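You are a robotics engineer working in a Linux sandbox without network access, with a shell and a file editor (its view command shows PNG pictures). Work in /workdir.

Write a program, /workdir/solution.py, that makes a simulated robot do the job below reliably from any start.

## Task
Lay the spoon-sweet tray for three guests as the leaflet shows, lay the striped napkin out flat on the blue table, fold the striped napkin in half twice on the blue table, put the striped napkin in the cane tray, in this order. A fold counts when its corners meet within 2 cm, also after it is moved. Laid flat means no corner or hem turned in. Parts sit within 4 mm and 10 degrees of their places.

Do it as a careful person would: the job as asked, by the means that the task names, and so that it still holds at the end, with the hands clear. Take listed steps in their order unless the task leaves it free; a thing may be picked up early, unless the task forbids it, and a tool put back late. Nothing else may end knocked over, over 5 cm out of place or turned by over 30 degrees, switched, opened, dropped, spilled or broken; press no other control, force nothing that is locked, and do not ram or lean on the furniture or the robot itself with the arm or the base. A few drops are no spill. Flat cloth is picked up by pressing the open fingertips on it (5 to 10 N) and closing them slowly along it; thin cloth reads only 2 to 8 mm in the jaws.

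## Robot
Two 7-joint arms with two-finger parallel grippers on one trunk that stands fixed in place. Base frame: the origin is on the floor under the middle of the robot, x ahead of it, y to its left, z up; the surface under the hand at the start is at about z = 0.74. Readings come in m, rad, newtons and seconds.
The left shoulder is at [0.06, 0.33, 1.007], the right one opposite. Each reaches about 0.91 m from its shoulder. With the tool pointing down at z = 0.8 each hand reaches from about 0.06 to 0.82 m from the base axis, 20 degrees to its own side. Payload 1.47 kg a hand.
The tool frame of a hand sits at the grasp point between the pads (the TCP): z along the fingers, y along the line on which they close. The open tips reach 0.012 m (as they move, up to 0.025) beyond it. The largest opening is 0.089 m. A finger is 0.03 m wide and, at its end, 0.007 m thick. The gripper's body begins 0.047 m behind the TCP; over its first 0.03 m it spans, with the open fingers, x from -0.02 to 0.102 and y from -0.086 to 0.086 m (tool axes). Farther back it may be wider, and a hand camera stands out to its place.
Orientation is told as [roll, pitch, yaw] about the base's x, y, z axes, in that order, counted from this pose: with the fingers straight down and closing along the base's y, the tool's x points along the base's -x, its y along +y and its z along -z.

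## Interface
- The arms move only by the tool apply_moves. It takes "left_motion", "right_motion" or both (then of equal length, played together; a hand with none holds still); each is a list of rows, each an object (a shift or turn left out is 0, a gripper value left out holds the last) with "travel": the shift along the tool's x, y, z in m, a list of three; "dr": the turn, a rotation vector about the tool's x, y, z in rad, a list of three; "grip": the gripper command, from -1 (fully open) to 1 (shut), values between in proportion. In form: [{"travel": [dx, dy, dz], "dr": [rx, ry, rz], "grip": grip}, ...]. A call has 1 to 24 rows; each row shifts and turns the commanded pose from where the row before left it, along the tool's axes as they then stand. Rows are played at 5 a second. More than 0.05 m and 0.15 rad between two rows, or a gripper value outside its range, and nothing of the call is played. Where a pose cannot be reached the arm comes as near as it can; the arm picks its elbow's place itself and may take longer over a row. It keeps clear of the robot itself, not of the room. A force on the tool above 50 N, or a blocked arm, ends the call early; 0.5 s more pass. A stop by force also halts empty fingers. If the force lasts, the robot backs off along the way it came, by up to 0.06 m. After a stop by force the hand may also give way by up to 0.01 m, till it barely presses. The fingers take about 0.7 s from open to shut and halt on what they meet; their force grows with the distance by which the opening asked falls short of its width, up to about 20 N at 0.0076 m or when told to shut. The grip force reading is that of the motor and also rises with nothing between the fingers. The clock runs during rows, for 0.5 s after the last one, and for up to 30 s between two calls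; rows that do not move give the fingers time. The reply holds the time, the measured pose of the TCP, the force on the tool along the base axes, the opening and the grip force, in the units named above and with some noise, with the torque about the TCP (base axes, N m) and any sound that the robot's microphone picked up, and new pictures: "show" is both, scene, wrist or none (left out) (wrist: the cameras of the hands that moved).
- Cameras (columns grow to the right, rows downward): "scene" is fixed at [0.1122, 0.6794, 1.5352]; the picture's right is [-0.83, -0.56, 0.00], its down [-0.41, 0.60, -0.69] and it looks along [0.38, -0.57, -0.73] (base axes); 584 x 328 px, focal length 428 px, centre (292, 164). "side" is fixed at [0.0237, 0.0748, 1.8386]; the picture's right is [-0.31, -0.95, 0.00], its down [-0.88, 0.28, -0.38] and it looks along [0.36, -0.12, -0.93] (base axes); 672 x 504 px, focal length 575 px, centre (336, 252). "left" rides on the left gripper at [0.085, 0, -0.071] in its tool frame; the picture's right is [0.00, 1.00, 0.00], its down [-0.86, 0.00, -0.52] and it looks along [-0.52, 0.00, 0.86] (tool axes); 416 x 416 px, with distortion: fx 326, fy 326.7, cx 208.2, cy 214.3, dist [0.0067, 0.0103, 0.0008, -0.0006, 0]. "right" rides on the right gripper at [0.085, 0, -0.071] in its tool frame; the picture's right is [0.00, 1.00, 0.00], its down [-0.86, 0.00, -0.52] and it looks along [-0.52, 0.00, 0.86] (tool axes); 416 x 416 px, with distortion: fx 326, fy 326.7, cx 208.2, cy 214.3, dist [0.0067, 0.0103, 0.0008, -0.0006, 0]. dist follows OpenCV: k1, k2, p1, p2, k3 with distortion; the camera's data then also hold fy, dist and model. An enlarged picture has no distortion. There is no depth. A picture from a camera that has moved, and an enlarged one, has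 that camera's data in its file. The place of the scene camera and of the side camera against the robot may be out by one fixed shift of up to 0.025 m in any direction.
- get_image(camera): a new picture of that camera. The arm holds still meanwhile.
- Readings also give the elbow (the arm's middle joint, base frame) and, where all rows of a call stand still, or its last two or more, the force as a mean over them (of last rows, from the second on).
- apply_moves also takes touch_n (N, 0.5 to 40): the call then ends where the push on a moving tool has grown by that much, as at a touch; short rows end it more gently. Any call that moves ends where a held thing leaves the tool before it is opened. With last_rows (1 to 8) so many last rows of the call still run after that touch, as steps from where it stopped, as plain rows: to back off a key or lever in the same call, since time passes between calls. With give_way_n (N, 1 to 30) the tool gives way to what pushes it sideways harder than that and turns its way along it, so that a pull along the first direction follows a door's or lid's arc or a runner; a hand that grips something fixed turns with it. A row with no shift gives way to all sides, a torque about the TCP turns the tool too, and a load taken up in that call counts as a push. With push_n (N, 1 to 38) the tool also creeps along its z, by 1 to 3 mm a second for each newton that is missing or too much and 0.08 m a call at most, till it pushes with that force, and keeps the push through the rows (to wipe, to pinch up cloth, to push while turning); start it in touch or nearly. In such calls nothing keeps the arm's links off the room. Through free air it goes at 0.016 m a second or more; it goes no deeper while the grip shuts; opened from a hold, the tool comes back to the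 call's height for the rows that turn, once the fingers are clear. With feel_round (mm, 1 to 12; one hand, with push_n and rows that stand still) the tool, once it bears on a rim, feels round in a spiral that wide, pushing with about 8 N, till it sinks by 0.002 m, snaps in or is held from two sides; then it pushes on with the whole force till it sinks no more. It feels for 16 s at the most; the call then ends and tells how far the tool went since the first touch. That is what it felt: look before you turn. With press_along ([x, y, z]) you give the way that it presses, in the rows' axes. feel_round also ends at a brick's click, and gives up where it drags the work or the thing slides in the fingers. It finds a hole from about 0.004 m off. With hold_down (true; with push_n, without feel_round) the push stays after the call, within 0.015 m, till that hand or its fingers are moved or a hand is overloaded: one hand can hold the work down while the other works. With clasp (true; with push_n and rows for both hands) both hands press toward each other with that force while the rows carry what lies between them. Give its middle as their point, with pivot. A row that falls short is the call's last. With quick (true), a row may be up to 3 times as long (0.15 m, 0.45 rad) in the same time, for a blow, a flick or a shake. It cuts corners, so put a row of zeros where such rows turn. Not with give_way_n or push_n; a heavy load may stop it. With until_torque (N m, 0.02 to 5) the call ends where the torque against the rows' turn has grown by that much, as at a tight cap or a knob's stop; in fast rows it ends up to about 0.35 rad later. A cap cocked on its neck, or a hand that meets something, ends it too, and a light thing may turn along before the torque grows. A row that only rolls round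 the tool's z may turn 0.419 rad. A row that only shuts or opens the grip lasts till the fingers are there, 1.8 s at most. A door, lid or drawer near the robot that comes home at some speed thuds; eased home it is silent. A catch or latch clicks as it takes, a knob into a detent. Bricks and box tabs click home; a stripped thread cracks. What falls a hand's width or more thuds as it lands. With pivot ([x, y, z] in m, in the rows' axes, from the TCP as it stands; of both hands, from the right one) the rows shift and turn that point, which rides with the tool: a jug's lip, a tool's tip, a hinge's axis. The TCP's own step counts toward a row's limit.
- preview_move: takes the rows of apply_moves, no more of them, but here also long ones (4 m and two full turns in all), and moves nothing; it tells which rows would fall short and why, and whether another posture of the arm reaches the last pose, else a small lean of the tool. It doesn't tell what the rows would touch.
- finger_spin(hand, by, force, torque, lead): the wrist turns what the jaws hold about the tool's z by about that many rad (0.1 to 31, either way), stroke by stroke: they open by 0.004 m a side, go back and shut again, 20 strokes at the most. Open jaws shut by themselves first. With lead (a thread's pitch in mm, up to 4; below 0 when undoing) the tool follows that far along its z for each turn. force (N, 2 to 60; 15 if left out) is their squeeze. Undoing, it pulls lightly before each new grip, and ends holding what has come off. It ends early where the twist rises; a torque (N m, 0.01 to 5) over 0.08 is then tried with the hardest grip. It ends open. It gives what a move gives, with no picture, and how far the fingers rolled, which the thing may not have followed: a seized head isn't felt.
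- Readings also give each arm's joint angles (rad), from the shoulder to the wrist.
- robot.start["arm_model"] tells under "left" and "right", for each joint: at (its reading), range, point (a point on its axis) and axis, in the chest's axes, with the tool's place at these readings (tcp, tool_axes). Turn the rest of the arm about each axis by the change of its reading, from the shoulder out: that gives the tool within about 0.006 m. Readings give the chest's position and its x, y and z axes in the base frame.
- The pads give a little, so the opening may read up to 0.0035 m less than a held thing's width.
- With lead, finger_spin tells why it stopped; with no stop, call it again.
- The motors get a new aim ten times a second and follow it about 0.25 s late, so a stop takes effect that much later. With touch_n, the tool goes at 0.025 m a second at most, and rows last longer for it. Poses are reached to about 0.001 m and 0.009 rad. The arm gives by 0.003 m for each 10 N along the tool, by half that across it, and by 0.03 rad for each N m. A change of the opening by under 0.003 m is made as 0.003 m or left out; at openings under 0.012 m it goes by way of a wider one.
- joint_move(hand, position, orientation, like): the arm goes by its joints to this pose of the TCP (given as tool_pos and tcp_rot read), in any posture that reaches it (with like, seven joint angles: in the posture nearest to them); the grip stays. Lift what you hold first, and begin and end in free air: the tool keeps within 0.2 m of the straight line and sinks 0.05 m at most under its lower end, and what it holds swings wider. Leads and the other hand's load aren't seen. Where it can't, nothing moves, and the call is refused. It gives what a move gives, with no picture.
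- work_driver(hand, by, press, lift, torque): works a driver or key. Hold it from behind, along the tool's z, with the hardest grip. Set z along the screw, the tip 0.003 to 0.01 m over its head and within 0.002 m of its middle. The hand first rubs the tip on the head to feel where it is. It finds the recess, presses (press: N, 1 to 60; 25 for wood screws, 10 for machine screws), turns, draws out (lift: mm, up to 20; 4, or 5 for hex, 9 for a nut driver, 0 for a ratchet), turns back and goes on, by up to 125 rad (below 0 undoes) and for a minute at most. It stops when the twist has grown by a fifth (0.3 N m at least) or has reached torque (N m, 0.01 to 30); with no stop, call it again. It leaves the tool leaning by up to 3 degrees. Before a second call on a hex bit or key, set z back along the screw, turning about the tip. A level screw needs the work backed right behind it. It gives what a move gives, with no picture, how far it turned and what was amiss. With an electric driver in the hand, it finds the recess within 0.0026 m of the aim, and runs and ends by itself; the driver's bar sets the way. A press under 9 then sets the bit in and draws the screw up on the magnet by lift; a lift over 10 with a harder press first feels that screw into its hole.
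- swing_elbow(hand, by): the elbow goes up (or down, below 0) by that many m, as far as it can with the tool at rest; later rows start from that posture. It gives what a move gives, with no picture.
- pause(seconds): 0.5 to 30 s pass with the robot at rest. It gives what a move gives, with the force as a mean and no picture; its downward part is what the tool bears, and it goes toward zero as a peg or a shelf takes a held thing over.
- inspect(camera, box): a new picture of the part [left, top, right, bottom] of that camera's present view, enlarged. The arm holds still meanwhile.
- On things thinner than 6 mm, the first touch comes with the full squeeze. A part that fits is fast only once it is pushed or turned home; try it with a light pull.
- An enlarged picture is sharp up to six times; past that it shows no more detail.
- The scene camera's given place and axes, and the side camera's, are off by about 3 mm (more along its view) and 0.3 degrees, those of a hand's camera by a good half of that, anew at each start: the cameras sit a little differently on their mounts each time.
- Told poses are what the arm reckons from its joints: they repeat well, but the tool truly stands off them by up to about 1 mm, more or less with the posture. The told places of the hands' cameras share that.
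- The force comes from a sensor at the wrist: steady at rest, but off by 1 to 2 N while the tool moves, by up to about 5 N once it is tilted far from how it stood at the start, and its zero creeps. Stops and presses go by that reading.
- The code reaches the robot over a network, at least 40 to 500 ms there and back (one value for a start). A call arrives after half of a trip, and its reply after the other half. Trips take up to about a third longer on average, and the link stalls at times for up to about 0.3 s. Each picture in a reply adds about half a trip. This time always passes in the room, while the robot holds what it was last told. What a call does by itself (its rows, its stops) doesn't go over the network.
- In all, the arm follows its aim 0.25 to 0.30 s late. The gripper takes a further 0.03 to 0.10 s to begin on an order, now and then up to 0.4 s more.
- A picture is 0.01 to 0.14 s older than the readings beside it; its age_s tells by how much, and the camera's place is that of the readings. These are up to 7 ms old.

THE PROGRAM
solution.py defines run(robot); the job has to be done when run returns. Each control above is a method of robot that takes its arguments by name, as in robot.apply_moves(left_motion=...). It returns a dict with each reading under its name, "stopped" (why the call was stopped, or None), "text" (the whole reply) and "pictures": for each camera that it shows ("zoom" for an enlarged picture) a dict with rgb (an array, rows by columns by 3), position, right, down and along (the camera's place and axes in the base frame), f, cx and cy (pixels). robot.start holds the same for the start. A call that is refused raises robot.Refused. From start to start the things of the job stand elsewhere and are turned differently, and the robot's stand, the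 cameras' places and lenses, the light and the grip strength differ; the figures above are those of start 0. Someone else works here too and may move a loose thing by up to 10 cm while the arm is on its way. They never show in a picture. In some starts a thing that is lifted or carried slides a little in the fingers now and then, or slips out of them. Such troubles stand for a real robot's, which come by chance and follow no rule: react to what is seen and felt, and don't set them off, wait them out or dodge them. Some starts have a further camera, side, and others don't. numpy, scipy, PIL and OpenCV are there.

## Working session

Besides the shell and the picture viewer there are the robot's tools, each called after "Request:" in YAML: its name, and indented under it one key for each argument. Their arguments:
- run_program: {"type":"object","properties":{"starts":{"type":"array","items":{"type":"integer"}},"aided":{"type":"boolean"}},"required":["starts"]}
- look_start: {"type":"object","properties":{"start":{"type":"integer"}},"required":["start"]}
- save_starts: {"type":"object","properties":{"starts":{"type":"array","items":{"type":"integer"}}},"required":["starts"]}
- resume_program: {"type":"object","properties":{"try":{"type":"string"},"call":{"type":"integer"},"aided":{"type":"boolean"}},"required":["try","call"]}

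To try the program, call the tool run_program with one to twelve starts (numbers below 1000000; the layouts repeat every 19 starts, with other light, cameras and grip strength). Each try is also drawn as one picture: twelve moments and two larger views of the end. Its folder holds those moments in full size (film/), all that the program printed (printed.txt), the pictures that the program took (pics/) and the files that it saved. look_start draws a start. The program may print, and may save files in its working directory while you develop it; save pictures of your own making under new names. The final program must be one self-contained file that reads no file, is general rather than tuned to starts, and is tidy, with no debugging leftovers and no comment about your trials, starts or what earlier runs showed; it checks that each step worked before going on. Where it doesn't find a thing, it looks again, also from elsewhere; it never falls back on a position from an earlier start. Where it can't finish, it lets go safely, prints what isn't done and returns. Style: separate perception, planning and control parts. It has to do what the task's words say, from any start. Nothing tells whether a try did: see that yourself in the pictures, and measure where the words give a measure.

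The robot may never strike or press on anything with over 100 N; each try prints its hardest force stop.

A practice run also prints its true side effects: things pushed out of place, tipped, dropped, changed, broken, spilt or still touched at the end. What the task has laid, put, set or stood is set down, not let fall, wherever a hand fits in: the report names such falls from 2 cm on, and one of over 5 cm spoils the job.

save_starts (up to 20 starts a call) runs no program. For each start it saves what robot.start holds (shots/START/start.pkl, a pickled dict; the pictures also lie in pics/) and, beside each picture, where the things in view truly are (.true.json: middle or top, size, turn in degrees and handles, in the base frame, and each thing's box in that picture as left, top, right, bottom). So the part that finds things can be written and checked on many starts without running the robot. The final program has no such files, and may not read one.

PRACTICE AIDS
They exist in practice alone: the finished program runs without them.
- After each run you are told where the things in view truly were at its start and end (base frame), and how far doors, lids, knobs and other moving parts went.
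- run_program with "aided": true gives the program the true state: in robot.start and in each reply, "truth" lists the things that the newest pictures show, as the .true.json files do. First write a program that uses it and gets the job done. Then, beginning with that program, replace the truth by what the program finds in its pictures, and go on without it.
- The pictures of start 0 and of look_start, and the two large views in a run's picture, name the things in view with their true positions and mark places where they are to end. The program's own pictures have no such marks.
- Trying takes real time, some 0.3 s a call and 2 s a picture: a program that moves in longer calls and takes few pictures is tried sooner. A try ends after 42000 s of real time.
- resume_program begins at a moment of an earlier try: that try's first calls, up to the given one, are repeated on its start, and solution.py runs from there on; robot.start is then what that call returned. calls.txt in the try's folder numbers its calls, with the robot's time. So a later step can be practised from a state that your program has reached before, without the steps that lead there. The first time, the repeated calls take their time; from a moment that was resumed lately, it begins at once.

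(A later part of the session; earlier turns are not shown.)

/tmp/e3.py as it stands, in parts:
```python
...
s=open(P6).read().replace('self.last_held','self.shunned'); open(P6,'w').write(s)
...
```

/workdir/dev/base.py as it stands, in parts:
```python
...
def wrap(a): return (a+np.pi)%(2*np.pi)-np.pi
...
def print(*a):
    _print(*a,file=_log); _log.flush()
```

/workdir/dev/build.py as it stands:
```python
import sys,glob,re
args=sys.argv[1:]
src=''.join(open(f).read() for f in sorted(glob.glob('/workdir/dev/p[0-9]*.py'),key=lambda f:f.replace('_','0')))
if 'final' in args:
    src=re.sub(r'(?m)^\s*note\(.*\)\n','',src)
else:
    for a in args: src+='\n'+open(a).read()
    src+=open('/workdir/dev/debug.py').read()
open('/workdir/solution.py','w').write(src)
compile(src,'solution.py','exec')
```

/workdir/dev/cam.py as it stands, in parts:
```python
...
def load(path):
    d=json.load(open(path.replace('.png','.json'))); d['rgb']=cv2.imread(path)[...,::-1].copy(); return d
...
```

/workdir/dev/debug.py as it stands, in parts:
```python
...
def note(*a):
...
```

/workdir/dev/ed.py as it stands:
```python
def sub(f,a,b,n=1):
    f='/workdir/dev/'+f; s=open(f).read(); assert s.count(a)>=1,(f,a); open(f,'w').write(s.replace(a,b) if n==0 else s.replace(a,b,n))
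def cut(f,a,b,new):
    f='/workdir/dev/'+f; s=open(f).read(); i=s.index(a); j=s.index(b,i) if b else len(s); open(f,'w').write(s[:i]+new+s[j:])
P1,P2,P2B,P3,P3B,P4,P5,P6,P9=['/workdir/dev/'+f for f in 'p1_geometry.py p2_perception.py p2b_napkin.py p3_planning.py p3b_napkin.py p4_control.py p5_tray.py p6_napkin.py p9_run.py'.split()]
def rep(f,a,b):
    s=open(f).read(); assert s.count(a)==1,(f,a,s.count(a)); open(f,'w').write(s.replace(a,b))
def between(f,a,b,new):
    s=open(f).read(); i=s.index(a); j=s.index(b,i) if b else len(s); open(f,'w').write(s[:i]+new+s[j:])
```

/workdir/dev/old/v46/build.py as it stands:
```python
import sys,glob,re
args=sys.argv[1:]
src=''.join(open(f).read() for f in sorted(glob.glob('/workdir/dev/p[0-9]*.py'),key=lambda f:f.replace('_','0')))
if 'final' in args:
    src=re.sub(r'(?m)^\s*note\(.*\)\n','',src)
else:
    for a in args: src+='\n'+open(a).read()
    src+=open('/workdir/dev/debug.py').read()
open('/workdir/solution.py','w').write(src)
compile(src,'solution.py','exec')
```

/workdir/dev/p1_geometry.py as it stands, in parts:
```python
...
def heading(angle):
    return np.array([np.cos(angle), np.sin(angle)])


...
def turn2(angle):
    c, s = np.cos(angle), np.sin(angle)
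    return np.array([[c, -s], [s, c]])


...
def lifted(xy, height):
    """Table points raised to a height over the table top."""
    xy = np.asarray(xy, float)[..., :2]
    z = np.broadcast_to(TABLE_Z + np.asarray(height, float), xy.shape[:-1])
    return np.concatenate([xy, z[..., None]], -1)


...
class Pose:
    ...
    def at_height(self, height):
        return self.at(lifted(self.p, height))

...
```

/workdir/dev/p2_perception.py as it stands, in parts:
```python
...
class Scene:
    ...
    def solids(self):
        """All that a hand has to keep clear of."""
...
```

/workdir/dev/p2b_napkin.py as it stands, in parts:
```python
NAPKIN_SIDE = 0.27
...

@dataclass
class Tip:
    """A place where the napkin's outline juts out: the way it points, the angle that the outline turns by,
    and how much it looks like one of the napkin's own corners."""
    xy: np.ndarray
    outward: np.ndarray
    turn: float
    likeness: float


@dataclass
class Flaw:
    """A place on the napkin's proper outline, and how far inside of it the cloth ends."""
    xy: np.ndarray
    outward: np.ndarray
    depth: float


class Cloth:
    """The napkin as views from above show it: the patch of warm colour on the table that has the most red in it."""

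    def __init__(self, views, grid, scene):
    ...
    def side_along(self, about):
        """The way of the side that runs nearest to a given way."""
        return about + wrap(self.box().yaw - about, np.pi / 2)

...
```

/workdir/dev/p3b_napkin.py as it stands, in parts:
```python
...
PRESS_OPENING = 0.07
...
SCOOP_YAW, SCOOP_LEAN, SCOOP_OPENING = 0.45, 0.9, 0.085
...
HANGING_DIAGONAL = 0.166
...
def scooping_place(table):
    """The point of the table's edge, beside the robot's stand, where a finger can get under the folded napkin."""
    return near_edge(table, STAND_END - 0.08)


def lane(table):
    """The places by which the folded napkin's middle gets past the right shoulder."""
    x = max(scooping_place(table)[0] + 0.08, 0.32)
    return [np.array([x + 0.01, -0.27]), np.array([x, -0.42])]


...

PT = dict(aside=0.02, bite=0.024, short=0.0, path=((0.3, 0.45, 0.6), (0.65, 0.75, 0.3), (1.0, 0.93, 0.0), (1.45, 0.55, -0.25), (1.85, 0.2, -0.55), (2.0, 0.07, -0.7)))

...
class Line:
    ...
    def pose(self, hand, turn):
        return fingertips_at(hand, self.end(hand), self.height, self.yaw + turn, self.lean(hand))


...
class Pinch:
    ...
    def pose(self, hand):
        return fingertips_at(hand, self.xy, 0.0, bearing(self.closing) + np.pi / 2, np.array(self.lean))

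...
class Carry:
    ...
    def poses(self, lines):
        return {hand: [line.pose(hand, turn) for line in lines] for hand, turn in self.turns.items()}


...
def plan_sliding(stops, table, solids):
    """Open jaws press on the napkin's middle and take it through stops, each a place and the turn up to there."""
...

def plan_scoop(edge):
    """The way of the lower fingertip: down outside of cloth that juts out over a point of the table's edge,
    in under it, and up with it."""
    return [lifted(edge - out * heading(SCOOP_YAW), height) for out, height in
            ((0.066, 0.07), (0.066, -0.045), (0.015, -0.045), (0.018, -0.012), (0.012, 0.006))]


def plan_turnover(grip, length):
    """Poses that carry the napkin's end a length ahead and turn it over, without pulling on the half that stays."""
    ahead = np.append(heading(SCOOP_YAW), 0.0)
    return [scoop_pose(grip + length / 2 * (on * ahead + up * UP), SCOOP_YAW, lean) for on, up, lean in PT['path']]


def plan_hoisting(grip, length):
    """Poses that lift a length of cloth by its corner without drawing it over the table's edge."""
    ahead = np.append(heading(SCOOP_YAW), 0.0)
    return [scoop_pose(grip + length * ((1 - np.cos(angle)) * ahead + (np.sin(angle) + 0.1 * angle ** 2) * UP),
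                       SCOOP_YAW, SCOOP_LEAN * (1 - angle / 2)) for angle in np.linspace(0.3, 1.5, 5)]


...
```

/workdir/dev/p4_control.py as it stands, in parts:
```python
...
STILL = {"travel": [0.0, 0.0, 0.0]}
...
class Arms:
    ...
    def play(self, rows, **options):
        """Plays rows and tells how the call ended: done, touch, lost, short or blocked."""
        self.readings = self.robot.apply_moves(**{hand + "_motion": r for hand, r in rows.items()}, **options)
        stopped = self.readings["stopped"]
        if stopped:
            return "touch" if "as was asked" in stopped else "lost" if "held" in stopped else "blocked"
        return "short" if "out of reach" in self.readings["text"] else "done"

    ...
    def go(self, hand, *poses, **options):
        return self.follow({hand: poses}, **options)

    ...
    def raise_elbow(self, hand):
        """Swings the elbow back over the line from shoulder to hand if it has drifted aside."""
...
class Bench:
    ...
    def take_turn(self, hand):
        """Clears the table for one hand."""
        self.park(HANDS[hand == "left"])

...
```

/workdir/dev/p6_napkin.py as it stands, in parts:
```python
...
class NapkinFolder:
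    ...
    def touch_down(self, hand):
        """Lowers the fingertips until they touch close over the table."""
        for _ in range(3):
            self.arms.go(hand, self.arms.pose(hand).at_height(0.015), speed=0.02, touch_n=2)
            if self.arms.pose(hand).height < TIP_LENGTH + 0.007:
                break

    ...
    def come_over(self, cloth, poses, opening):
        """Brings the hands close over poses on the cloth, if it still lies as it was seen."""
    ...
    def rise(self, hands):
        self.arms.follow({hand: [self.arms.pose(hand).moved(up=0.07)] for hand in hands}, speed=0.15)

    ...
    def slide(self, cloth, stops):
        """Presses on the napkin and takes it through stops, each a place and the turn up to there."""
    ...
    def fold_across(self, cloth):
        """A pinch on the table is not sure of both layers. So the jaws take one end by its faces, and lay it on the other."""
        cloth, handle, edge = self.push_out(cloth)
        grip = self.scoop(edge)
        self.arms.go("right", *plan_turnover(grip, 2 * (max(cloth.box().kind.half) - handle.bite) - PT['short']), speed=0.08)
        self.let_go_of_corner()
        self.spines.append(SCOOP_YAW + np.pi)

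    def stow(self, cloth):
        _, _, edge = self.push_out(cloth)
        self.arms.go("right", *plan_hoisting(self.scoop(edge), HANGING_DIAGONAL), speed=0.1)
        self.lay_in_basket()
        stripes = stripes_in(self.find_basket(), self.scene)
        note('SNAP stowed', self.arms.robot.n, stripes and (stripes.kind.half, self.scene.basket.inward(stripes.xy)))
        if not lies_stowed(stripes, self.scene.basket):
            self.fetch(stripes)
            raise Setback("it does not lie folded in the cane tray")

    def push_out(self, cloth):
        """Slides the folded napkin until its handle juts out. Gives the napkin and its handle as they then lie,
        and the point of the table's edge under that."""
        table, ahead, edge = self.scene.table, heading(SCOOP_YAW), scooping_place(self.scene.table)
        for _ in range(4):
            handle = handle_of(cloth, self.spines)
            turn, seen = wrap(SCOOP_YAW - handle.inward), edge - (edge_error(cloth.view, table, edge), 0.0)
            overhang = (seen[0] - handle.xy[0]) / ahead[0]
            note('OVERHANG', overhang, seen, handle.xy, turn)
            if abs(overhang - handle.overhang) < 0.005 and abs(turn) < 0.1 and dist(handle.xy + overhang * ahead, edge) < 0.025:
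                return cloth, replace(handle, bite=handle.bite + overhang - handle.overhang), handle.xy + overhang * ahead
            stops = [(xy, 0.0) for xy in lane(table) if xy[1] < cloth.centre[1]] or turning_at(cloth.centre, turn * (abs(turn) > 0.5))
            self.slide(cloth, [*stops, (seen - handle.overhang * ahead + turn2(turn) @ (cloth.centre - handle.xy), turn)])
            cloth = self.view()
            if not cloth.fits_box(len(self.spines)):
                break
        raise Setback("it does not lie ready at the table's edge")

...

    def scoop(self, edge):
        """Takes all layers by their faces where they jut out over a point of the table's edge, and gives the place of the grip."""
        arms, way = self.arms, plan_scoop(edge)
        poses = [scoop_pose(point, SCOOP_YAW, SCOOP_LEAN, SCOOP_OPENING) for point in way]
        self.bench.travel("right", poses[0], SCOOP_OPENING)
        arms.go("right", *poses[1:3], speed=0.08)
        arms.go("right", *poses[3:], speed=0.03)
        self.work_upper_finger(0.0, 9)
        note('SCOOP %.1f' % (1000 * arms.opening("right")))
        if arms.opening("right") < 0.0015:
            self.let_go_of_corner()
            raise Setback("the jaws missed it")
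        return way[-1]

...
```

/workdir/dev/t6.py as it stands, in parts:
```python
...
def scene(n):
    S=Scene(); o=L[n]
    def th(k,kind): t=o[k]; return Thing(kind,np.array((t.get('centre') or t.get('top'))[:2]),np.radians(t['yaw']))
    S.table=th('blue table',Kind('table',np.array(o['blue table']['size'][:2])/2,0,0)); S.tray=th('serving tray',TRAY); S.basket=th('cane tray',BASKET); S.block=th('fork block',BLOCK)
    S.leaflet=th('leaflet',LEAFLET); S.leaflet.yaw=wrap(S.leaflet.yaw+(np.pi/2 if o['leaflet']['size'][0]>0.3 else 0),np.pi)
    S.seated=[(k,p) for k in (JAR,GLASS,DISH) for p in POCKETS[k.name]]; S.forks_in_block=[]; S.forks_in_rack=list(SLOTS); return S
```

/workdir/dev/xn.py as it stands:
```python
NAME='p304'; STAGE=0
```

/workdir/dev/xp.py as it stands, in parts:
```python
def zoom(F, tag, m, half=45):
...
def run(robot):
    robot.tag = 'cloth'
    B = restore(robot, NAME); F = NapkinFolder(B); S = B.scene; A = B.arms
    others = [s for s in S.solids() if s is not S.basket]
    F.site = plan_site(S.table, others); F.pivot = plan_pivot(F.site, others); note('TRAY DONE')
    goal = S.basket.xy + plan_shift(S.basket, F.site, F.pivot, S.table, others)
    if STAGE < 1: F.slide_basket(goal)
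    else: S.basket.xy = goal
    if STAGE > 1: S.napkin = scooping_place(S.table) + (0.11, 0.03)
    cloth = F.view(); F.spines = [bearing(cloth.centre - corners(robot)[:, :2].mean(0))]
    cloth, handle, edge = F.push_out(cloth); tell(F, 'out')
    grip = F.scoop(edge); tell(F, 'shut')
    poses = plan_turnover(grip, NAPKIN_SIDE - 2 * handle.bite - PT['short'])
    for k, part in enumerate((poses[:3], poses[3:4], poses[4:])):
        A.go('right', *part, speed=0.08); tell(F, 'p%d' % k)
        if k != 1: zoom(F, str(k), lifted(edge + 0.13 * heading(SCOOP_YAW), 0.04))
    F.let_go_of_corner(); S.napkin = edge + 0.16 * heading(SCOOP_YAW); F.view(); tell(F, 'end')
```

```bash
cd /workdir/dev; cat t88.out; grep -v '^  #' ../runs/068_start304/log.txt | cut -c1-200; cat raw.py
```

```text
5 066_start309 [ 0.175 -0.545] [ 0.36 -0.38] [ 0.21 -0.15] [ 0.58 -0.52] gaps 0.038 0.027 edge -0.002 reach 0.026 0.065 stow 0.087 view 0.045
17 066_start302 [ 0.181 -0.545] [ 0.4  -0.45] [ 0.14 -0.14] [ 0.54 -0.59] gaps 0.023 0.038 edge 0.003 reach 0.035 0.069 stow 0.058 view 0.045
16 066_start301 [ 0.277 -0.545] [ 0.51 -0.39] [ 0.15 -0.06] [ 0.66 -0.45] gaps 0.033 0.039 edge -0.072 reach 0.044 0.042 stow 0.055 view 0.049
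15 066_start300 [ 0.332 -0.545] [ 0.56 -0.46] [ 0.15 -0.13] [ 0.72 -0.59] gaps 0.034 0.034 edge -0.048 reach 0.042 0.042 stow -0.056 view 0.063
13 066_start298 [ 0.183 -0.545] [ 0.41 -0.49] [ 0.13 -0.14] [ 0.54 -0.63] gaps 0.028 0.027 edge 0.020 reach 0.038 0.057 stow 0.035 view 0.046
12 066_start297 [ 0.281 -0.545] [ 0.42 -0.31] [ 0.24 -0.13] [ 0.65 -0.44] gaps 0.036 0.025 edge -0.042 reach 0.035 0.023 stow 0.035 view 0.049
11 066_start296 [ 0.177 -0.545] [ 0.34 -0.55] [ 0.21 -0.09] [ 0.55 -0.64] gaps 0.022 0.082 edge 0.010 reach 0.032 0.060 stow 0.076 view 0.047
9 066_start294 [ 0.176 -0.545] [ 0.45 -0.47] [ 0.13 -0.07] [ 0.58 -0.55] gaps 0.025 0.027 edge -0.021 reach 0.042 0.068 stow 0.034 view 0.046
8 066_start293 [ 0.332 -0.545] [ 0.46 -0.33] [ 0.26 -0.11] [ 0.72 -0.44] gaps 0.028 0.078 edge -0.049 reach 0.023 0.056 stow -0.048 view 0.056
7 066_start292 [ 0.335 -0.545] [ 0.52 -0.44] [ 0.21 -0.07] [ 0.73 -0.5 ] gaps 0.022 0.072 edge -0.077 reach 0.027 0.060 stow -0.072 view 0.059
0 045_start247 [ 0.229 -0.545] [ 0.47 -0.45] [ 0.17 -0.05] [ 0.64 -0.51] gaps 0.029 0.036 edge -0.102 reach 0.040 0.052 stow 0.012 view 0.049
10 034_start200 [ 0.176 -0.545] [ 0.31 -0.42] [ 0.23 -0.16] [ 0.55 -0.58] gaps 0.029 0.045 edge -0.013 reach 0.025 0.069 stow 0.066 view 0.045
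6 034_start196 [ 0.329 -0.545] [ 0.61 -0.47] [0.09 0.01] [ 0.7  -0.46] gaps 0.033 0.021 edge -0.116 reach 0.042 0.057 stow 0.001 view 0.054
4 032_start175 [ 0.328 -0.545] [ 0.58 -0.45] [0.11 0.05] [ 0.69 -0.41] gaps 0.034 0.033 edge -0.130 reach 0.039 0.055 stow 0.033 view 0.052
3 032_start174 [ 0.281 -0.545] [ 0.52 -0.4 ] [0.16 0.  ] [ 0.68 -0.4 ] gaps 0.040 0.064 edge -0.113 reach 0.043 0.046 stow -0.040 view 0.051
2 032_start173 [ 0.281 -0.545] [ 0.5  -0.42] [ 0.15 -0.05] [ 0.66 -0.47] gaps 0.032 0.024 edge -0.058 reach 0.043 0.050 stow 0.038 view 0.049
1 032_start172 [ 0.332 -0.545] [ 0.61 -0.38] [ 0.1  -0.08] [ 0.71 -0.47] gaps 0.025 0.052 edge -0.079 reach 0.036 0.055 stow -0.035 view 0.055
18 031_start170 [ 0.285 -0.545] [ 0.58 -0.52] [ 0.11 -0.03] [ 0.69 -0.55] gaps 0.024 0.020 edge -0.061 reach 0.041 0.053 stow -0.012 view 0.056
14 031_start166 [ 0.176 -0.545] [ 0.32 -0.27] [ 0.34 -0.23] [ 0.66 -0.51] gaps 0.131 0.025 edge 0.014 reach 0.022 0.064 stow 0.007 view 0.050
STRAY [('jar', array([0.5558, 0.0115]), np.float64(0.0), np.float64(0.87), np.float64(0.99)), ('fallen jar', array([ 0.2248, -0.1624]), np.float64(6.21), np.float64(0.37), np.float64(0.42)), ('fallen 
STRAY [('dish', array([0.5072, 0.1576]), np.float64(0.0), np.float64(0.7), np.float64(0.98))]
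STRAY [('glass', array([0.5779, 0.149 ]), np.float64(0.0), np.float64(0.45), np.float64(0.87)), ('fallen glass', array([ 0.6585, -0.566 ]), np.float64(1.57), np.float32(0.12), 0.8)]
survey [('serving tray', array([0.5354, 0.1155]), np.float64(4.58), np.float64(0.38)), ('cane tray', array([ 0.5361, -0.5554]), np.float64(0.66), np.float64(0.95)), ('leaflet', array([0.814, 0.002]), 
TRAY DONE
   refresh cane tray [ 0.538  -0.5564] [ 0.002 -0.001] -0.0006 1.0
RIM 0.005 [ 0.0745 -0.0635]
   refresh cane tray [ 0.6128 -0.6191] [-0.0002 -0.0003] -0.0015 1.0
SNAP view 66 share 0.53 box [141 283] d 4 T 0.5 [268, 12, 278, 2, 280, 266] z [5 1 4 5]
OVERHANG -0.1536 [ 0.233 -0.545] [ 0.3713 -0.3657] -1.1121
TURN right -1.1121 0.0132
SNAP view 75 share 0.46 box [143 277] d 2 T 0.49 [241, 12, 252, 5, 253, 240] z [-52   1   4 -48]
OVERHANG 0.0388 [ 0.233 -0.545] [ 0.198 -0.559] -0.0007
SNAP out 76  -12   27 -52| 223   49   1| 234   49   4| -12   29 -48 E253 w88.8
SNAP shut 81  -11   -3   27|-181  143   48|-187  150   50|   3   -8   27 E248 w10.9
SCOOP 10.9
SNAP shut 82   -2   28  -8| 222   50   1| 230   51   3| -16   28  -4 E248 w10.9
SNAP p0 84   98   27  96| 222   50   1| 232   51   3|  89   28 111 E181 w10.9
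SNAP zoom0 86
SNAP p1 88  145   27  56| 222   50   1| 232   51   3| 140   28  72 E118 w10.9
SNAP p2 90  201   27  11| 222   50   1| 233   51   5| 202   28  26 E44 w8.9
SNAP zoom2 91
SNAP view 95 share 0.29 box [145 151] d 11 T 0.28 [37, 12, 33, 5, 32, 39] z [29  1  4 29]
SNAP end 96  238   32  29| 222   50   1| 233   52   4| 242   33  29 E39 w88.8
# raw.py cols size 'run*:nameregex' ... : raw SNAP pictures
import sys,re,glob,pickle,cv2,numpy as np
cols,size=int(sys.argv[1]),int(sys.argv[2]); T=[]
for a in sys.argv[3:]:
    pat,names=a.split(':')
    for d in sorted(glob.glob(f'/workdir/runs/{pat}')):
        L=[('',n) for n in names.split(',')] if names[0].isdigit() else [l.split()[1:3] for l in open(d+'/log.txt') if l.startswith('SNAP') and re.fullmatch(names,l.split()[1])]
        for nm,n in L:
            o=cv2.resize(pickle.load(open(f'{d}/c{int(n):03d}.pkl','rb'))['rgb'],(size,size),interpolation=cv2.INTER_AREA); cv2.putText(o,d.split('/')[-1][:12]+' '+nm+' #'+n,(3,13),0,0.42,(255,255,0),1); T.append(o)
while len(T)%cols: T.append(T[0]*0)
cv2.imwrite('/workdir/v/a.png',np.vstack([np.hstack(T[i:i+cols]) for i in range(0,len(T),cols)])[...,::-1])
```

```bash
cd /workdir/dev; python3 raw.py 4 340 '068*:75,82,84,86,88,90,91,95'
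```

```text
(no output)
```

View /workdir/v/a.png

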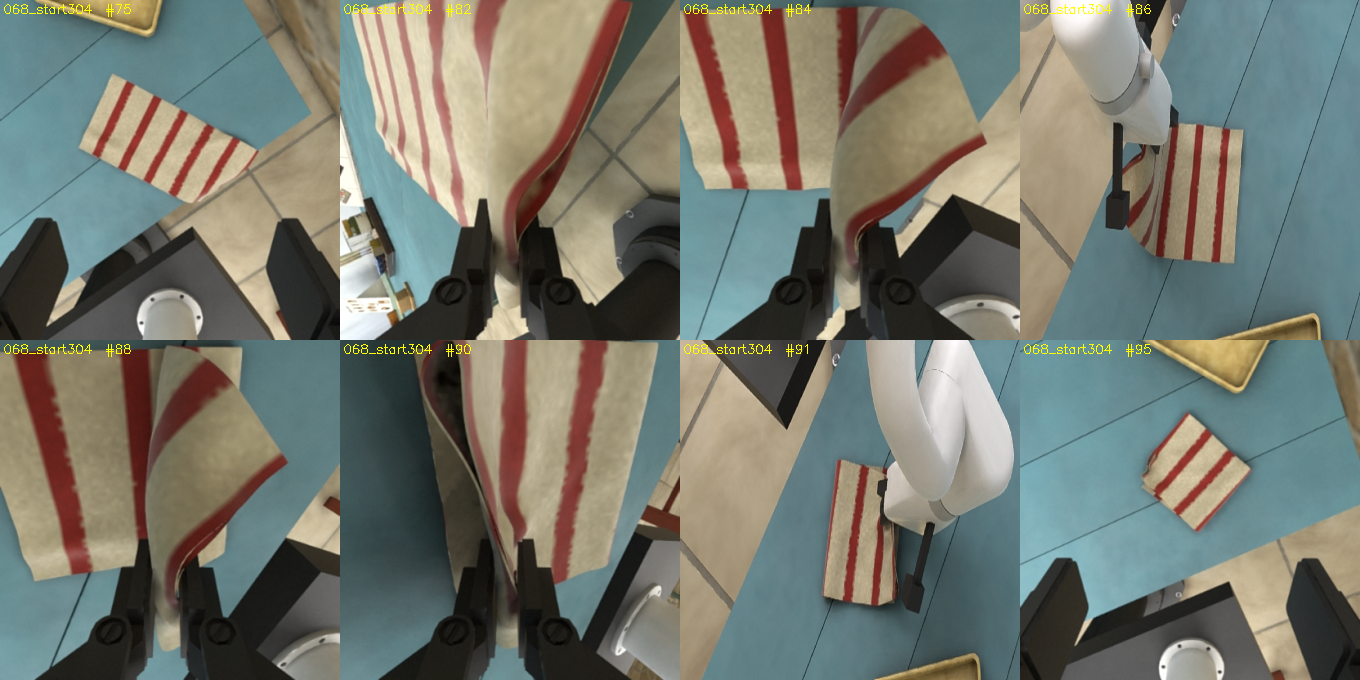

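```bash
cd /workdir/dev; python3 - <<'E'
from ed import *
between(P3B,'@dataclass\nclass Handle','PT = dict','''@dataclass
class Handle:
    """A point of the folded napkin's outline, the way from there into the napkin, how far it can jut out
    over the table's edge without drooping, and the length that the jaws are to take by its faces."""
    xy: np.ndarray
    inward: float
    overhang: float
    bite: float


def handle_of(cloth, spines):
    """One end of the napkin that is folded once; the open corner of the one that is folded twice."""
    box = cloth.box()
    if len(spines) == 1:
        inward = cloth.side_along(spines[0] + np.pi / 2)
        return Handle(box.xy + turn2(inward) @ (max(box.kind.half) - NAPKIN_SIDE, PT['aside']), inward, PT['over'], PT['bite'])
    inward = cloth.side_along(spines[0] + wrap(spines[1] - spines[0]) / 2 - np.pi / 4) + np.pi / 4
    return Handle(box.xy - np.hypot(*box.kind.half) * heading(inward), inward, 0.044, 0.032)


''')
rep(P3B,"aside=0.02, bite=0.024,","aside=0.035, over=0.023, bite=0.022,")
rep(P3B,"scooping_place(table)[0] + 0.08,","scooping_place(table)[0] + 0.11,")
between(P3B,'def plan_scoop','def plan_turnover','''def plan_scoop(handle):
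    """The way of the lower fingertip: down outside of a handle that juts out, in under it, and up with it."""
    under = handle.overhang - 0.012
    return [lifted(handle.xy + inward * heading(SCOOP_YAW), height) for inward, height in
            ((-0.022, 0.07), (-0.022, -0.045), (under, -0.045), (under, -0.002), (under + 0.002, 0.007), (handle.bite, 0.009))]


''')
rep(P6,'''return cloth, replace(handle, bite=handle.bite + overhang - handle.overhang), handle.xy + overhang * ahead''','return replace(handle, overhang=overhang)')
rep(P6,'''Gives the napkin and its handle as they then lie,
        and the point of the table's edge under that."""''','''Gives the handle as it then lies."""''')
rep(P6,'''    def scoop(self, edge):
        """Takes all layers by their faces where they jut out over a point of the table's edge, and gives the place of the grip."""
        arms, way = self.arms, plan_scoop(edge)''','''    def scoop(self, handle):
        """Takes all layers of a handle by their faces, and gives the place of the grip."""
        arms, way = self.arms, plan_scoop(handle)''')
rep(P6,'''        cloth, handle, edge = self.push_out(cloth)
        grip = self.scoop(edge)
        self.arms.go("right", *plan_turnover(grip, 2 * (max(cloth.box().kind.half) - handle.bite) - PT['short']), speed=0.08)
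''','''        handle = self.push_out(cloth)
        self.arms.go("right", *plan_turnover(self.scoop(handle), NAPKIN_SIDE - 2 * handle.bite - PT['short']), speed=0.08)
''')
rep(P6,'''        _, _, edge = self.push_out(cloth)
        self.arms.go("right", *plan_hoisting(self.scoop(edge), HANGING_DIAGONAL), speed=0.1)''','''        self.arms.go("right", *plan_hoisting(self.scoop(self.push_out(cloth)), HANGING_DIAGONAL), speed=0.1)''')
rep('xp.py','cloth, handle, edge = F.push_out(cloth);','handle = F.push_out(cloth); edge = scooping_place(S.table);')
rep('xp.py','F.scoop(edge)','F.scoop(handle)')
rep('xp.py',"        if k != 1: zoom(F, str(k), lifted(edge + 0.13 * heading(SCOOP_YAW), 0.04))\n","")
E
python3 build.py xl.py xn.py xp.py
```

```text
(no output)
```

Request:
resume_program:
  try: "067_start304"
  call: 430
  aided: true

```text
start 304: the program crashed; ended at 815 s after 42 calls; force stops 0; side effects: none; picture: runs/069_start304/film.png
truly, at the start (base frame, m): serving tray middle [0.536, 0.117, 0.761], turned -98.0 degrees; guest glass middle [0.41, 0.405, 0.778], turned 129.0 degrees; sweet dish middle [0.271, 0.227, 0.756], turned 111.0 degrees; sweet fork middle [0.344, 0.09, 0.8], turned -78.0 degrees; guest glass middle [0.54, 0.428, 0.778], turned 31.0 degrees; sweet dish middle [0.361, 0.3, 0.756], turned -75.0 degrees; sweet fork middle [0.349, 0.066, 0.8], turned -78.0 degrees; guest glass middle [0.496, 0.326, 0.778], turned 56.0 degrees; sweet dish middle [0.449, -0.097, 0.756], turned -111.0 degrees; sweet fork middle [0.359, 0.044, 0.8], turned -78.0 degrees; fig sweet jar middle [0.374, 0.199, 0.774], turned 131.0 degrees; striped napkin middle [0.468, -0.205, 0.755], its own corners [[0.357, -0.154, 0.741],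 [0.399, -0.19, 0.741], [0.548, -0.212, 0.741], [0.526, -0.111, 0.742]], 32% lying open; blue table top [0.605, -0.05, 0.74], turned 90.0 degrees; cane tray top [0.466, -0.45, 0.745], turned 128.0 degrees; fork block middle [0.352, 0.067, 0.757], turned -78.0 degrees; cane tray middle [0.466, -0.45, 0.751], turned -52.0 degrees
truly, at the end (base frame, m): serving tray middle [0.536, 0.117, 0.761], turned -98.0 degrees; guest glass middle [0.586, 0.215, 0.786], turned 50.0 degrees; sweet dish middle [0.517, 0.225, 0.764], turned -3.0 degrees; sweet fork middle [0.492, 0.046, 0.808], turned 82.0 degrees; guest glass middle [0.578, 0.15, 0.786], turned -47.0 degrees; sweet dish middle [0.508, 0.159, 0.764], turned -128.0 degrees; sweet fork middle [0.486, 0.0, 0.808], turned -98.0 degrees; guest glass middle [0.568, 0.086, 0.786], turned 4.0 degrees; sweet dish middle [0.5, 0.096, 0.764], turned -119.0 degrees; sweet fork middle [0.489, 0.023, 0.808], turned -98.0 degrees; fig sweet jar middle [0.557, 0.012, 0.782], turned 123.0 degrees; striped napkin middle [0.339, -0.534, 0.742], its own corners [[0.34, -0.685, 0.745], [0.227, -0.443, 0.74], [0.222, -0.433, 0.744], [0.34, -0.684, 0.745]], 51% lying open; blue table top [0.605, -0.05, 0.74], turned 90.0 degrees; cane tray top [0.612, -0.623, 0.745], turned 128.0 degrees
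Traceback (most recent call last):
  File "solution.py", line 2783, in run
    _SPY.append(Spy(robot)); return _run(_SPY[0])
                                    ~~~~^^^^^^^^^
  File "solution.py", line 2718, in run
    grip = F.scoop(handle); tell(F, 'shut')
  File "solution.py", line 2598, in scoop
    raise Setback("the jaws missed it")
<run_path>.Setback: the jaws missed it
```

```bash
cd /workdir/dev; grep -v '^  #' ../runs/069_start304/log.txt | cut -c1-200; python3 raw.py 4 300 '069*:out|shut|p.|end'
```

```text
TRAY DONE
   refresh cane tray [ 0.5379 -0.5564] [ 0.0018 -0.001 ] -0.0003 1.0
RIM 0.005 [ 0.0746 -0.0635]
   refresh cane tray [ 0.6125 -0.6216] [0.0006 0.0001] -0.0003 1.0
SNAP view 14 share 0.53 box [142 283] d 4 T 0.5 [268, 12, 278, 2, 280, 266] z [5 1 4 5]
OVERHANG -0.1364 [ 0.233 -0.545] [ 0.3558 -0.3655] -1.1121
TURN right -1.1121 0.0138
SNAP view 25 share 0.53 box [141 282] d 4 T 0.5 [268, 11, 278, 1, 279, 267] z [5 1 4 5]
OVERHANG 0.0154 [ 0.232 -0.545] [ 0.2182 -0.2582] 0.4453
TURN right 0.4453 0.0137
SNAP view 34 share 0.53 box [143 284] d 11 T 0.51 [267, 12, 277, 1, 278, 266] z [5 0 4 5]
OVERHANG 0.0273 [ 0.234 -0.545] [ 0.2095 -0.5528] 0.0088
SNAP out 35   40 -175   5|  43   92   0|  43  103   4|  40 -174   5 E278 w88.8
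SNAP shut 40  -32   21 -176| -38   20   91| -36   23  102| -33   21 -175 E278 w0.0
SCOOP 0.0
Traceback (most recent call last):
  File "solution.py", line 2783, in run
    _SPY.append(Spy(robot)); return _run(_SPY[0])
                                    ~~~~^^^^^^^^^
  File "solution.py", line 2718, in run
    grip = F.scoop(handle); tell(F, 'shut')
  File "solution.py", line 2598, in scoop
    raise Setback("the jaws missed it")
<run_path>.Setback: the jaws missed it
```

View /workdir/v/a.png

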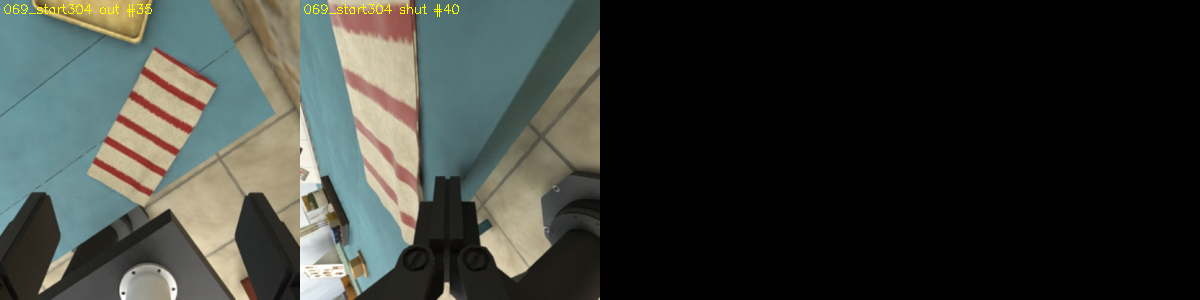

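```bash
cd /workdir/dev; grep -E '^  #(1[4-9]|2[0-5]) ' ../runs/069_start304/log.txt | cut -c1-260; grep -E '^  #(6[6-9]|7[0-5]) ' ../runs/068_start304/log.txt | cut -c1-260
```

```text
  #14 pic right look<view [[0.325,-0.377,0.745],[0.327,-0.109,0.741],[0.328,-0.097,0.744],[0.326,-0.375,0.745]] 0.5
  #15 t766/30 travel<come_over<slide R P(0.3916 -0.2374 h0.0752 y1.57 l-0.00,-0.00) F[-0.7,0.3,-0.5] w0.0700 g0
  #16 pic right look<come_over<slide [[0.325,-0.377,0.745],[0.327,-0.109,0.741],[0.328,-0.097,0.744],[0.326,-0.375,0.745]] 0.5
  #17 t767/32 come_over<slide<push_out R P(0.3925 -0.2384 h0.0422 y1.57 l0.01,0.00) F[-0.6,0.3,-0.1] w0.0700 g0
  #18 t769/37 touch_down<slide<push_out R P(0.3929 -0.2389 h0.0202 y1.56 l0.00,-0.00) F[-0.4,0.5,1.5] w0.0700 g1 touch
  #19 t770/40 slide<push_out R P(0.3929 -0.2386 h0.0200 y1.56 l0.00,0.00) F[-0.5,0.4,3.9] w0.0703 g1
  #20 t773/50 slide<push_out R P(0.3465 -0.2961 h0.0198 y1.57 l0.00,0.00) F[-0.3,2.4,5.6] w0.0709 g2 right hand out of reach, appro..row 6 (row 6: the arm would meet the robot's body; short by 0.003 m and 0.0 rad)
  #21 t774/53 rise<slide<push_out R P(0.3456 -0.2968 h0.0882 y1.57 l0.00,0.00) F[-0.7,0.5,-0.6] w0.0700 g0
  #22 t777/56 travel<view<push_out R P(0.3359 -0.5240 h0.3630 y2.53 l0.27,-0.20) F[-0.4,0.3,-0.7] w0.0888 g0
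  #23 pic right look<view<push_out [[0.281,-0.434,0.745],[0.281,-0.166,0.741],[0.28,-0.155,0.744],[0.282,-0.433,0.745]] 0.5
  #24 t780/58 travel<view<push_out R P(0.3406 -0.3530 h0.3623 y3.06 l0.34,-0.03) F[-0.4,0.1,-0.8] w0.0888 g0
  #25 pic right look<view<push_out [[0.281,-0.434,0.745],[0.281,-0.166,0.741],[0.28,-0.155,0.744],[0.282,-0.433,0.745]] 0.5
  #66 pic right look<view [[0.325,-0.377,0.745],[0.327,-0.109,0.741],[0.328,-0.097,0.744],[0.326,-0.375,0.745]] 0.5
  #67 t880/1333 travel<come_over<slide R P(0.3929 -0.2361 h0.0750 y1.57 l0.00,0.01) F[-0.6,0.4,-0.3] w0.0700 g0
  #68 pic right look<come_over<slide [[0.325,-0.377,0.745],[0.327,-0.109,0.741],[0.328,-0.097,0.744],[0.326,-0.375,0.745]] 0.5
  #69 t881/1334 come_over<slide<push_out R P(0.3928 -0.2381 h0.0410 y1.57 l-0.00,-0.00) F[-0.5,0.4,-0.4] w0.0700 g0
  #70 t883/1338 touch_down<slide<push_out R P(0.3933 -0.2384 h0.0202 y1.57 l-0.00,-0.00) F[-0.8,0.5,0.7] w0.0700 g1 touch
  #71 t884/1342 slide<push_out R P(0.3933 -0.2385 h0.0199 y1.57 l0.00,-0.00) F[-0.8,1.0,4.9] w0.0703 g1
  #72 t889/1358 slide<push_out R P(0.3238 -0.5229 h0.0198 y0.46 l0.00,0.00) F[-0.8,1.6,2.8] w0.0703 g1
  #73 t891/1361 rise<slide<push_out R P(0.3240 -0.5220 h0.0884 y0.46 l0.00,-0.00) F[-0.7,0.3,-0.7] w0.0700 g0
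  #74 t896/1365 travel<view<push_out R P(0.3171 -0.5173 h0.3613 y2.51 l0.27,-0.20) F[-0.3,0.3,-0.8] w0.0888 g0
  #75 pic right look<view<push_out [[0.206,-0.526,0.688],[0.407,-0.404,0.741],[0.417,-0.399,0.744],[0.205,-0.524,0.692]] 0.49
```

```bash
cd /workdir/dev; python3 - <<'E'
import pickle
for f in ('069_start304/c014','069_start304/c016','069_start304/c023','068_start304/c066','068_start304/c068','068_start304/c075'):
    r=pickle.load(open('../runs/%s.pkl'%f,'rb'))['readings']; print(f,r['right_joint angles'],r['right_elbow'])
E
grep -h "robot's body" ../runs/06[3-7]*/log.txt | sed -E 's/^  #[0-9]+ t[0-9/]+ //; s/F\[[^]]*\] w[0-9.]+ g[0-9]+//g; s/right hand out of reach, appro//' | cut -c1-190 | awk '{k=$1; c[k]++; if(c[k]<=4) print}' | head -50
```

```text
069_start304/c014 [-0.354, -0.857, 0.391, 2.384, 0.419, 1.255, -0.379] [-0.1109, -0.246, 1.236]
069_start304/c016 [-1.066, -0.586, 1.401, 2.623, 0.831, 0.827, 1.23] [0.031, -0.169, 1.2561]
069_start304/c023 [-1.026, -0.798, 0.274, 2.388, 0.269, 1.199, -0.243] [-0.0181, -0.1728, 1.2479]
068_start304/c066 [0.117, -0.775, 0.105, 2.402, 0.101, 1.169, -0.087] [-0.1071, -0.3441, 1.253]
068_start304/c068 [-0.387, -0.159, 0.682, 2.681, 0.197, 0.59, 1.695] [0.067, -0.297, 1.303]
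068_start304/c075 [-0.367, -0.846, -0.162, 2.433, -0.182, 1.211, 0.173] [-0.1161, -0.2719, 1.2401]
unwind<park<take_turn L P(0.2502 -0.1613 h0.0273 y3.69 l0.00,-0.00)  stopped (left hand): the arm was blocked (forearm on the robot's body); the
trace<_tr<spread R P(0.3037 -0.1814 h0.0476 y2.47 l-0.00,-0.00)  ..w 2 (row 2: the arm would meet the robot's body; short by 0.024 m and 0.105 rad)
```

```bash
cd /workdir/dev; python3 - <<'E'
from ed import *
between(P6,'    def slide(self','    def turn(self','''    def slide(self, cloth, stops):
        """Presses on the napkin and takes it through stops, each a place and the turn up to there."""
        stroke = plan_sliding([(cloth.centre, 0.0), *stops], self.scene.table, self.scene.solids())
        arms, hand = self.arms, stroke.hand
        note('TURN', hand, stops[-1][1], stroke.margin)
        if stroke.margin < -0.005:
            return
        self.bench.take_turn(hand)
        self.come_over(cloth, {hand: stroke.poses[0]}, PRESS_OPENING)
        arms.raise_elbow(hand)
        self.touch_down(hand)
        arms.play({hand: [STILL] * 3}, push_n=4)
        first = arms.pose(hand)
        arms.go(hand, *(pose.at_height(first.height) for pose in stroke.poses[1:]), speed=0.08, push_n=4)
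        goal, turn = arms.pose(hand).xy, arms.pose(hand).yaw - first.yaw
        self.rise([hand])
        self.shunned = [goal + turn2(turn) @ (spot - cloth.centre) for spot in self.shunned]
        self.scene.napkin, self.spines = goal, [spine + turn for spine in self.spines]

''')
E
python3 build.py xl.py xn.py xp.py
```

```text
(no output)
```

Request:
resume_program:
  try: "067_start304"
  call: 430
  aided: true

```text
start 304: the program ran to its end; ended at 815 s after 42 calls; force stops 0; side effects: none; picture: runs/070_start304/film.png
truly, at the start (base frame, m): serving tray middle [0.536, 0.117, 0.761], turned -98.0 degrees; guest glass middle [0.41, 0.405, 0.778], turned 129.0 degrees; sweet dish middle [0.271, 0.227, 0.756], turned 111.0 degrees; sweet fork middle [0.344, 0.09, 0.8], turned -78.0 degrees; guest glass middle [0.54, 0.428, 0.778], turned 31.0 degrees; sweet dish middle [0.361, 0.3, 0.756], turned -75.0 degrees; sweet fork middle [0.349, 0.066, 0.8], turned -78.0 degrees; guest glass middle [0.496, 0.326, 0.778], turned 56.0 degrees; sweet dish middle [0.449, -0.097, 0.756], turned -111.0 degrees; sweet fork middle [0.359, 0.044, 0.8], turned -78.0 degrees; fig sweet jar middle [0.374, 0.199, 0.774], turned 131.0 degrees; striped napkin middle [0.468, -0.205, 0.755], its own corners [[0.357, -0.154, 0.741], [0.399, -0.19, 0.741], [0.548, -0.212, 0.741], [0.526, -0.111, 0.742]], 32% lying open; blue table top [0.605, -0.05, 0.74], turned 90.0 degrees; cane tray top [0.466, -0.45, 0.745], turned 128.0 degrees; fork block middle [0.352, 0.067, 0.757], turned -78.0 degrees; cane tray middle [0.466, -0.45, 0.751], turned -52.0 degrees
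truly, at the end (base frame, m): serving tray middle [0.536, 0.117, 0.761], turned -98.0 degrees; guest glass middle [0.586, 0.215, 0.786], turned 50.0 degrees; sweet dish middle [0.517, 0.225, 0.764], turned -3.0 degrees; sweet fork middle [0.492, 0.046, 0.808], turned 82.0 degrees; guest glass middle [0.578, 0.15, 0.786], turned -47.0 degrees; sweet dish middle [0.508, 0.159, 0.764], turned -128.0 degrees; sweet fork middle [0.486, 0.0, 0.808], turned -98.0 degrees; guest glass middle [0.568, 0.086, 0.786], turned 4.0 degrees; sweet dish middle [0.5, 0.096, 0.764], turned -119.0 degrees; sweet fork middle [0.489, 0.023, 0.808], turned -98.0 degrees; fig sweet jar middle [0.557, 0.012, 0.782], turned 123.0 degrees; striped napkin middle [0.411, -0.494, 0.744], its own corners [[0.451, -0.409, 0.743], [0.427, -0.412, 0.741], [0.436, -0.406, 0.743], [0.454, -0.409, 0.742]], 27% lying open; blue table top [0.605, -0.05, 0.74], turned 90.0 degrees; cane tray top [0.611, -0.622, 0.745], turned 127.0 degrees
```

```bash
cd /workdir/dev; grep -v '^  #' ../runs/070_start304/log.txt | cut -c1-200 | tail -n +5; grep raise_elbow ../runs/070_start304/log.txt | cut -c1-250; python3 raw.py 6 230 '070*:out|shut|p.|end'
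```

```text
SNAP view 14 share 0.53 box [141 284] d 4 T 0.5 [268, 12, 278, 2, 280, 266] z [5 1 4 5]
OVERHANG -0.1369 [ 0.233 -0.545] [ 0.3563 -0.3646] -1.1121
TURN right -1.1121 0.0138
SNAP view 24 share 0.50 box [143 282] d 22 T 0.51 [263, 12, 272, 5, 274, 261] z [-21   1   4 -17]
OVERHANG 0.0246 [ 0.234 -0.545] [ 0.2119 -0.5572] -0.0185
SNAP out 25  -26   20 -21| 236   33   1| 247   33   4| -24   22 -17 E274 w88.8
SNAP shut 30   31    1   25|-188  140   37|-194  148   38|  34    1   24 E272 w2.0
SCOOP 2.0
SNAP shut 31  -22   22  28| 236   34   1| 246   35   4| -24   21  30 E272 w2.0
SNAP p0 33  116   22 145| 236   34   1| 246   34   4| 116   19 147 E194 w2.0
SNAP p1 35  175   21 102| 236   34   1| 246   34   4| 176   19 104 E123 w2.0
SNAP p2 37  249   21  41| 237   33   1| 247   34   5| 249   20  41 E44 w2.0
SNAP view 41 share 0.28 box [146 147] d 9 T 0.27 [24, 11, 18, 3, 15, 27] z [3 1 3 2]
SNAP end 42  260   25   3| 237   33   1| 248   35   3| 263   24   2 E27 w88.8
  #18 t772/34 raise_elbow<slide<push_out R P(0.3924 -0.2375 h0.0420 y1.57 l0.00,0.00) F[-0.6,0.4,-0.6] w0.0700 g0
```

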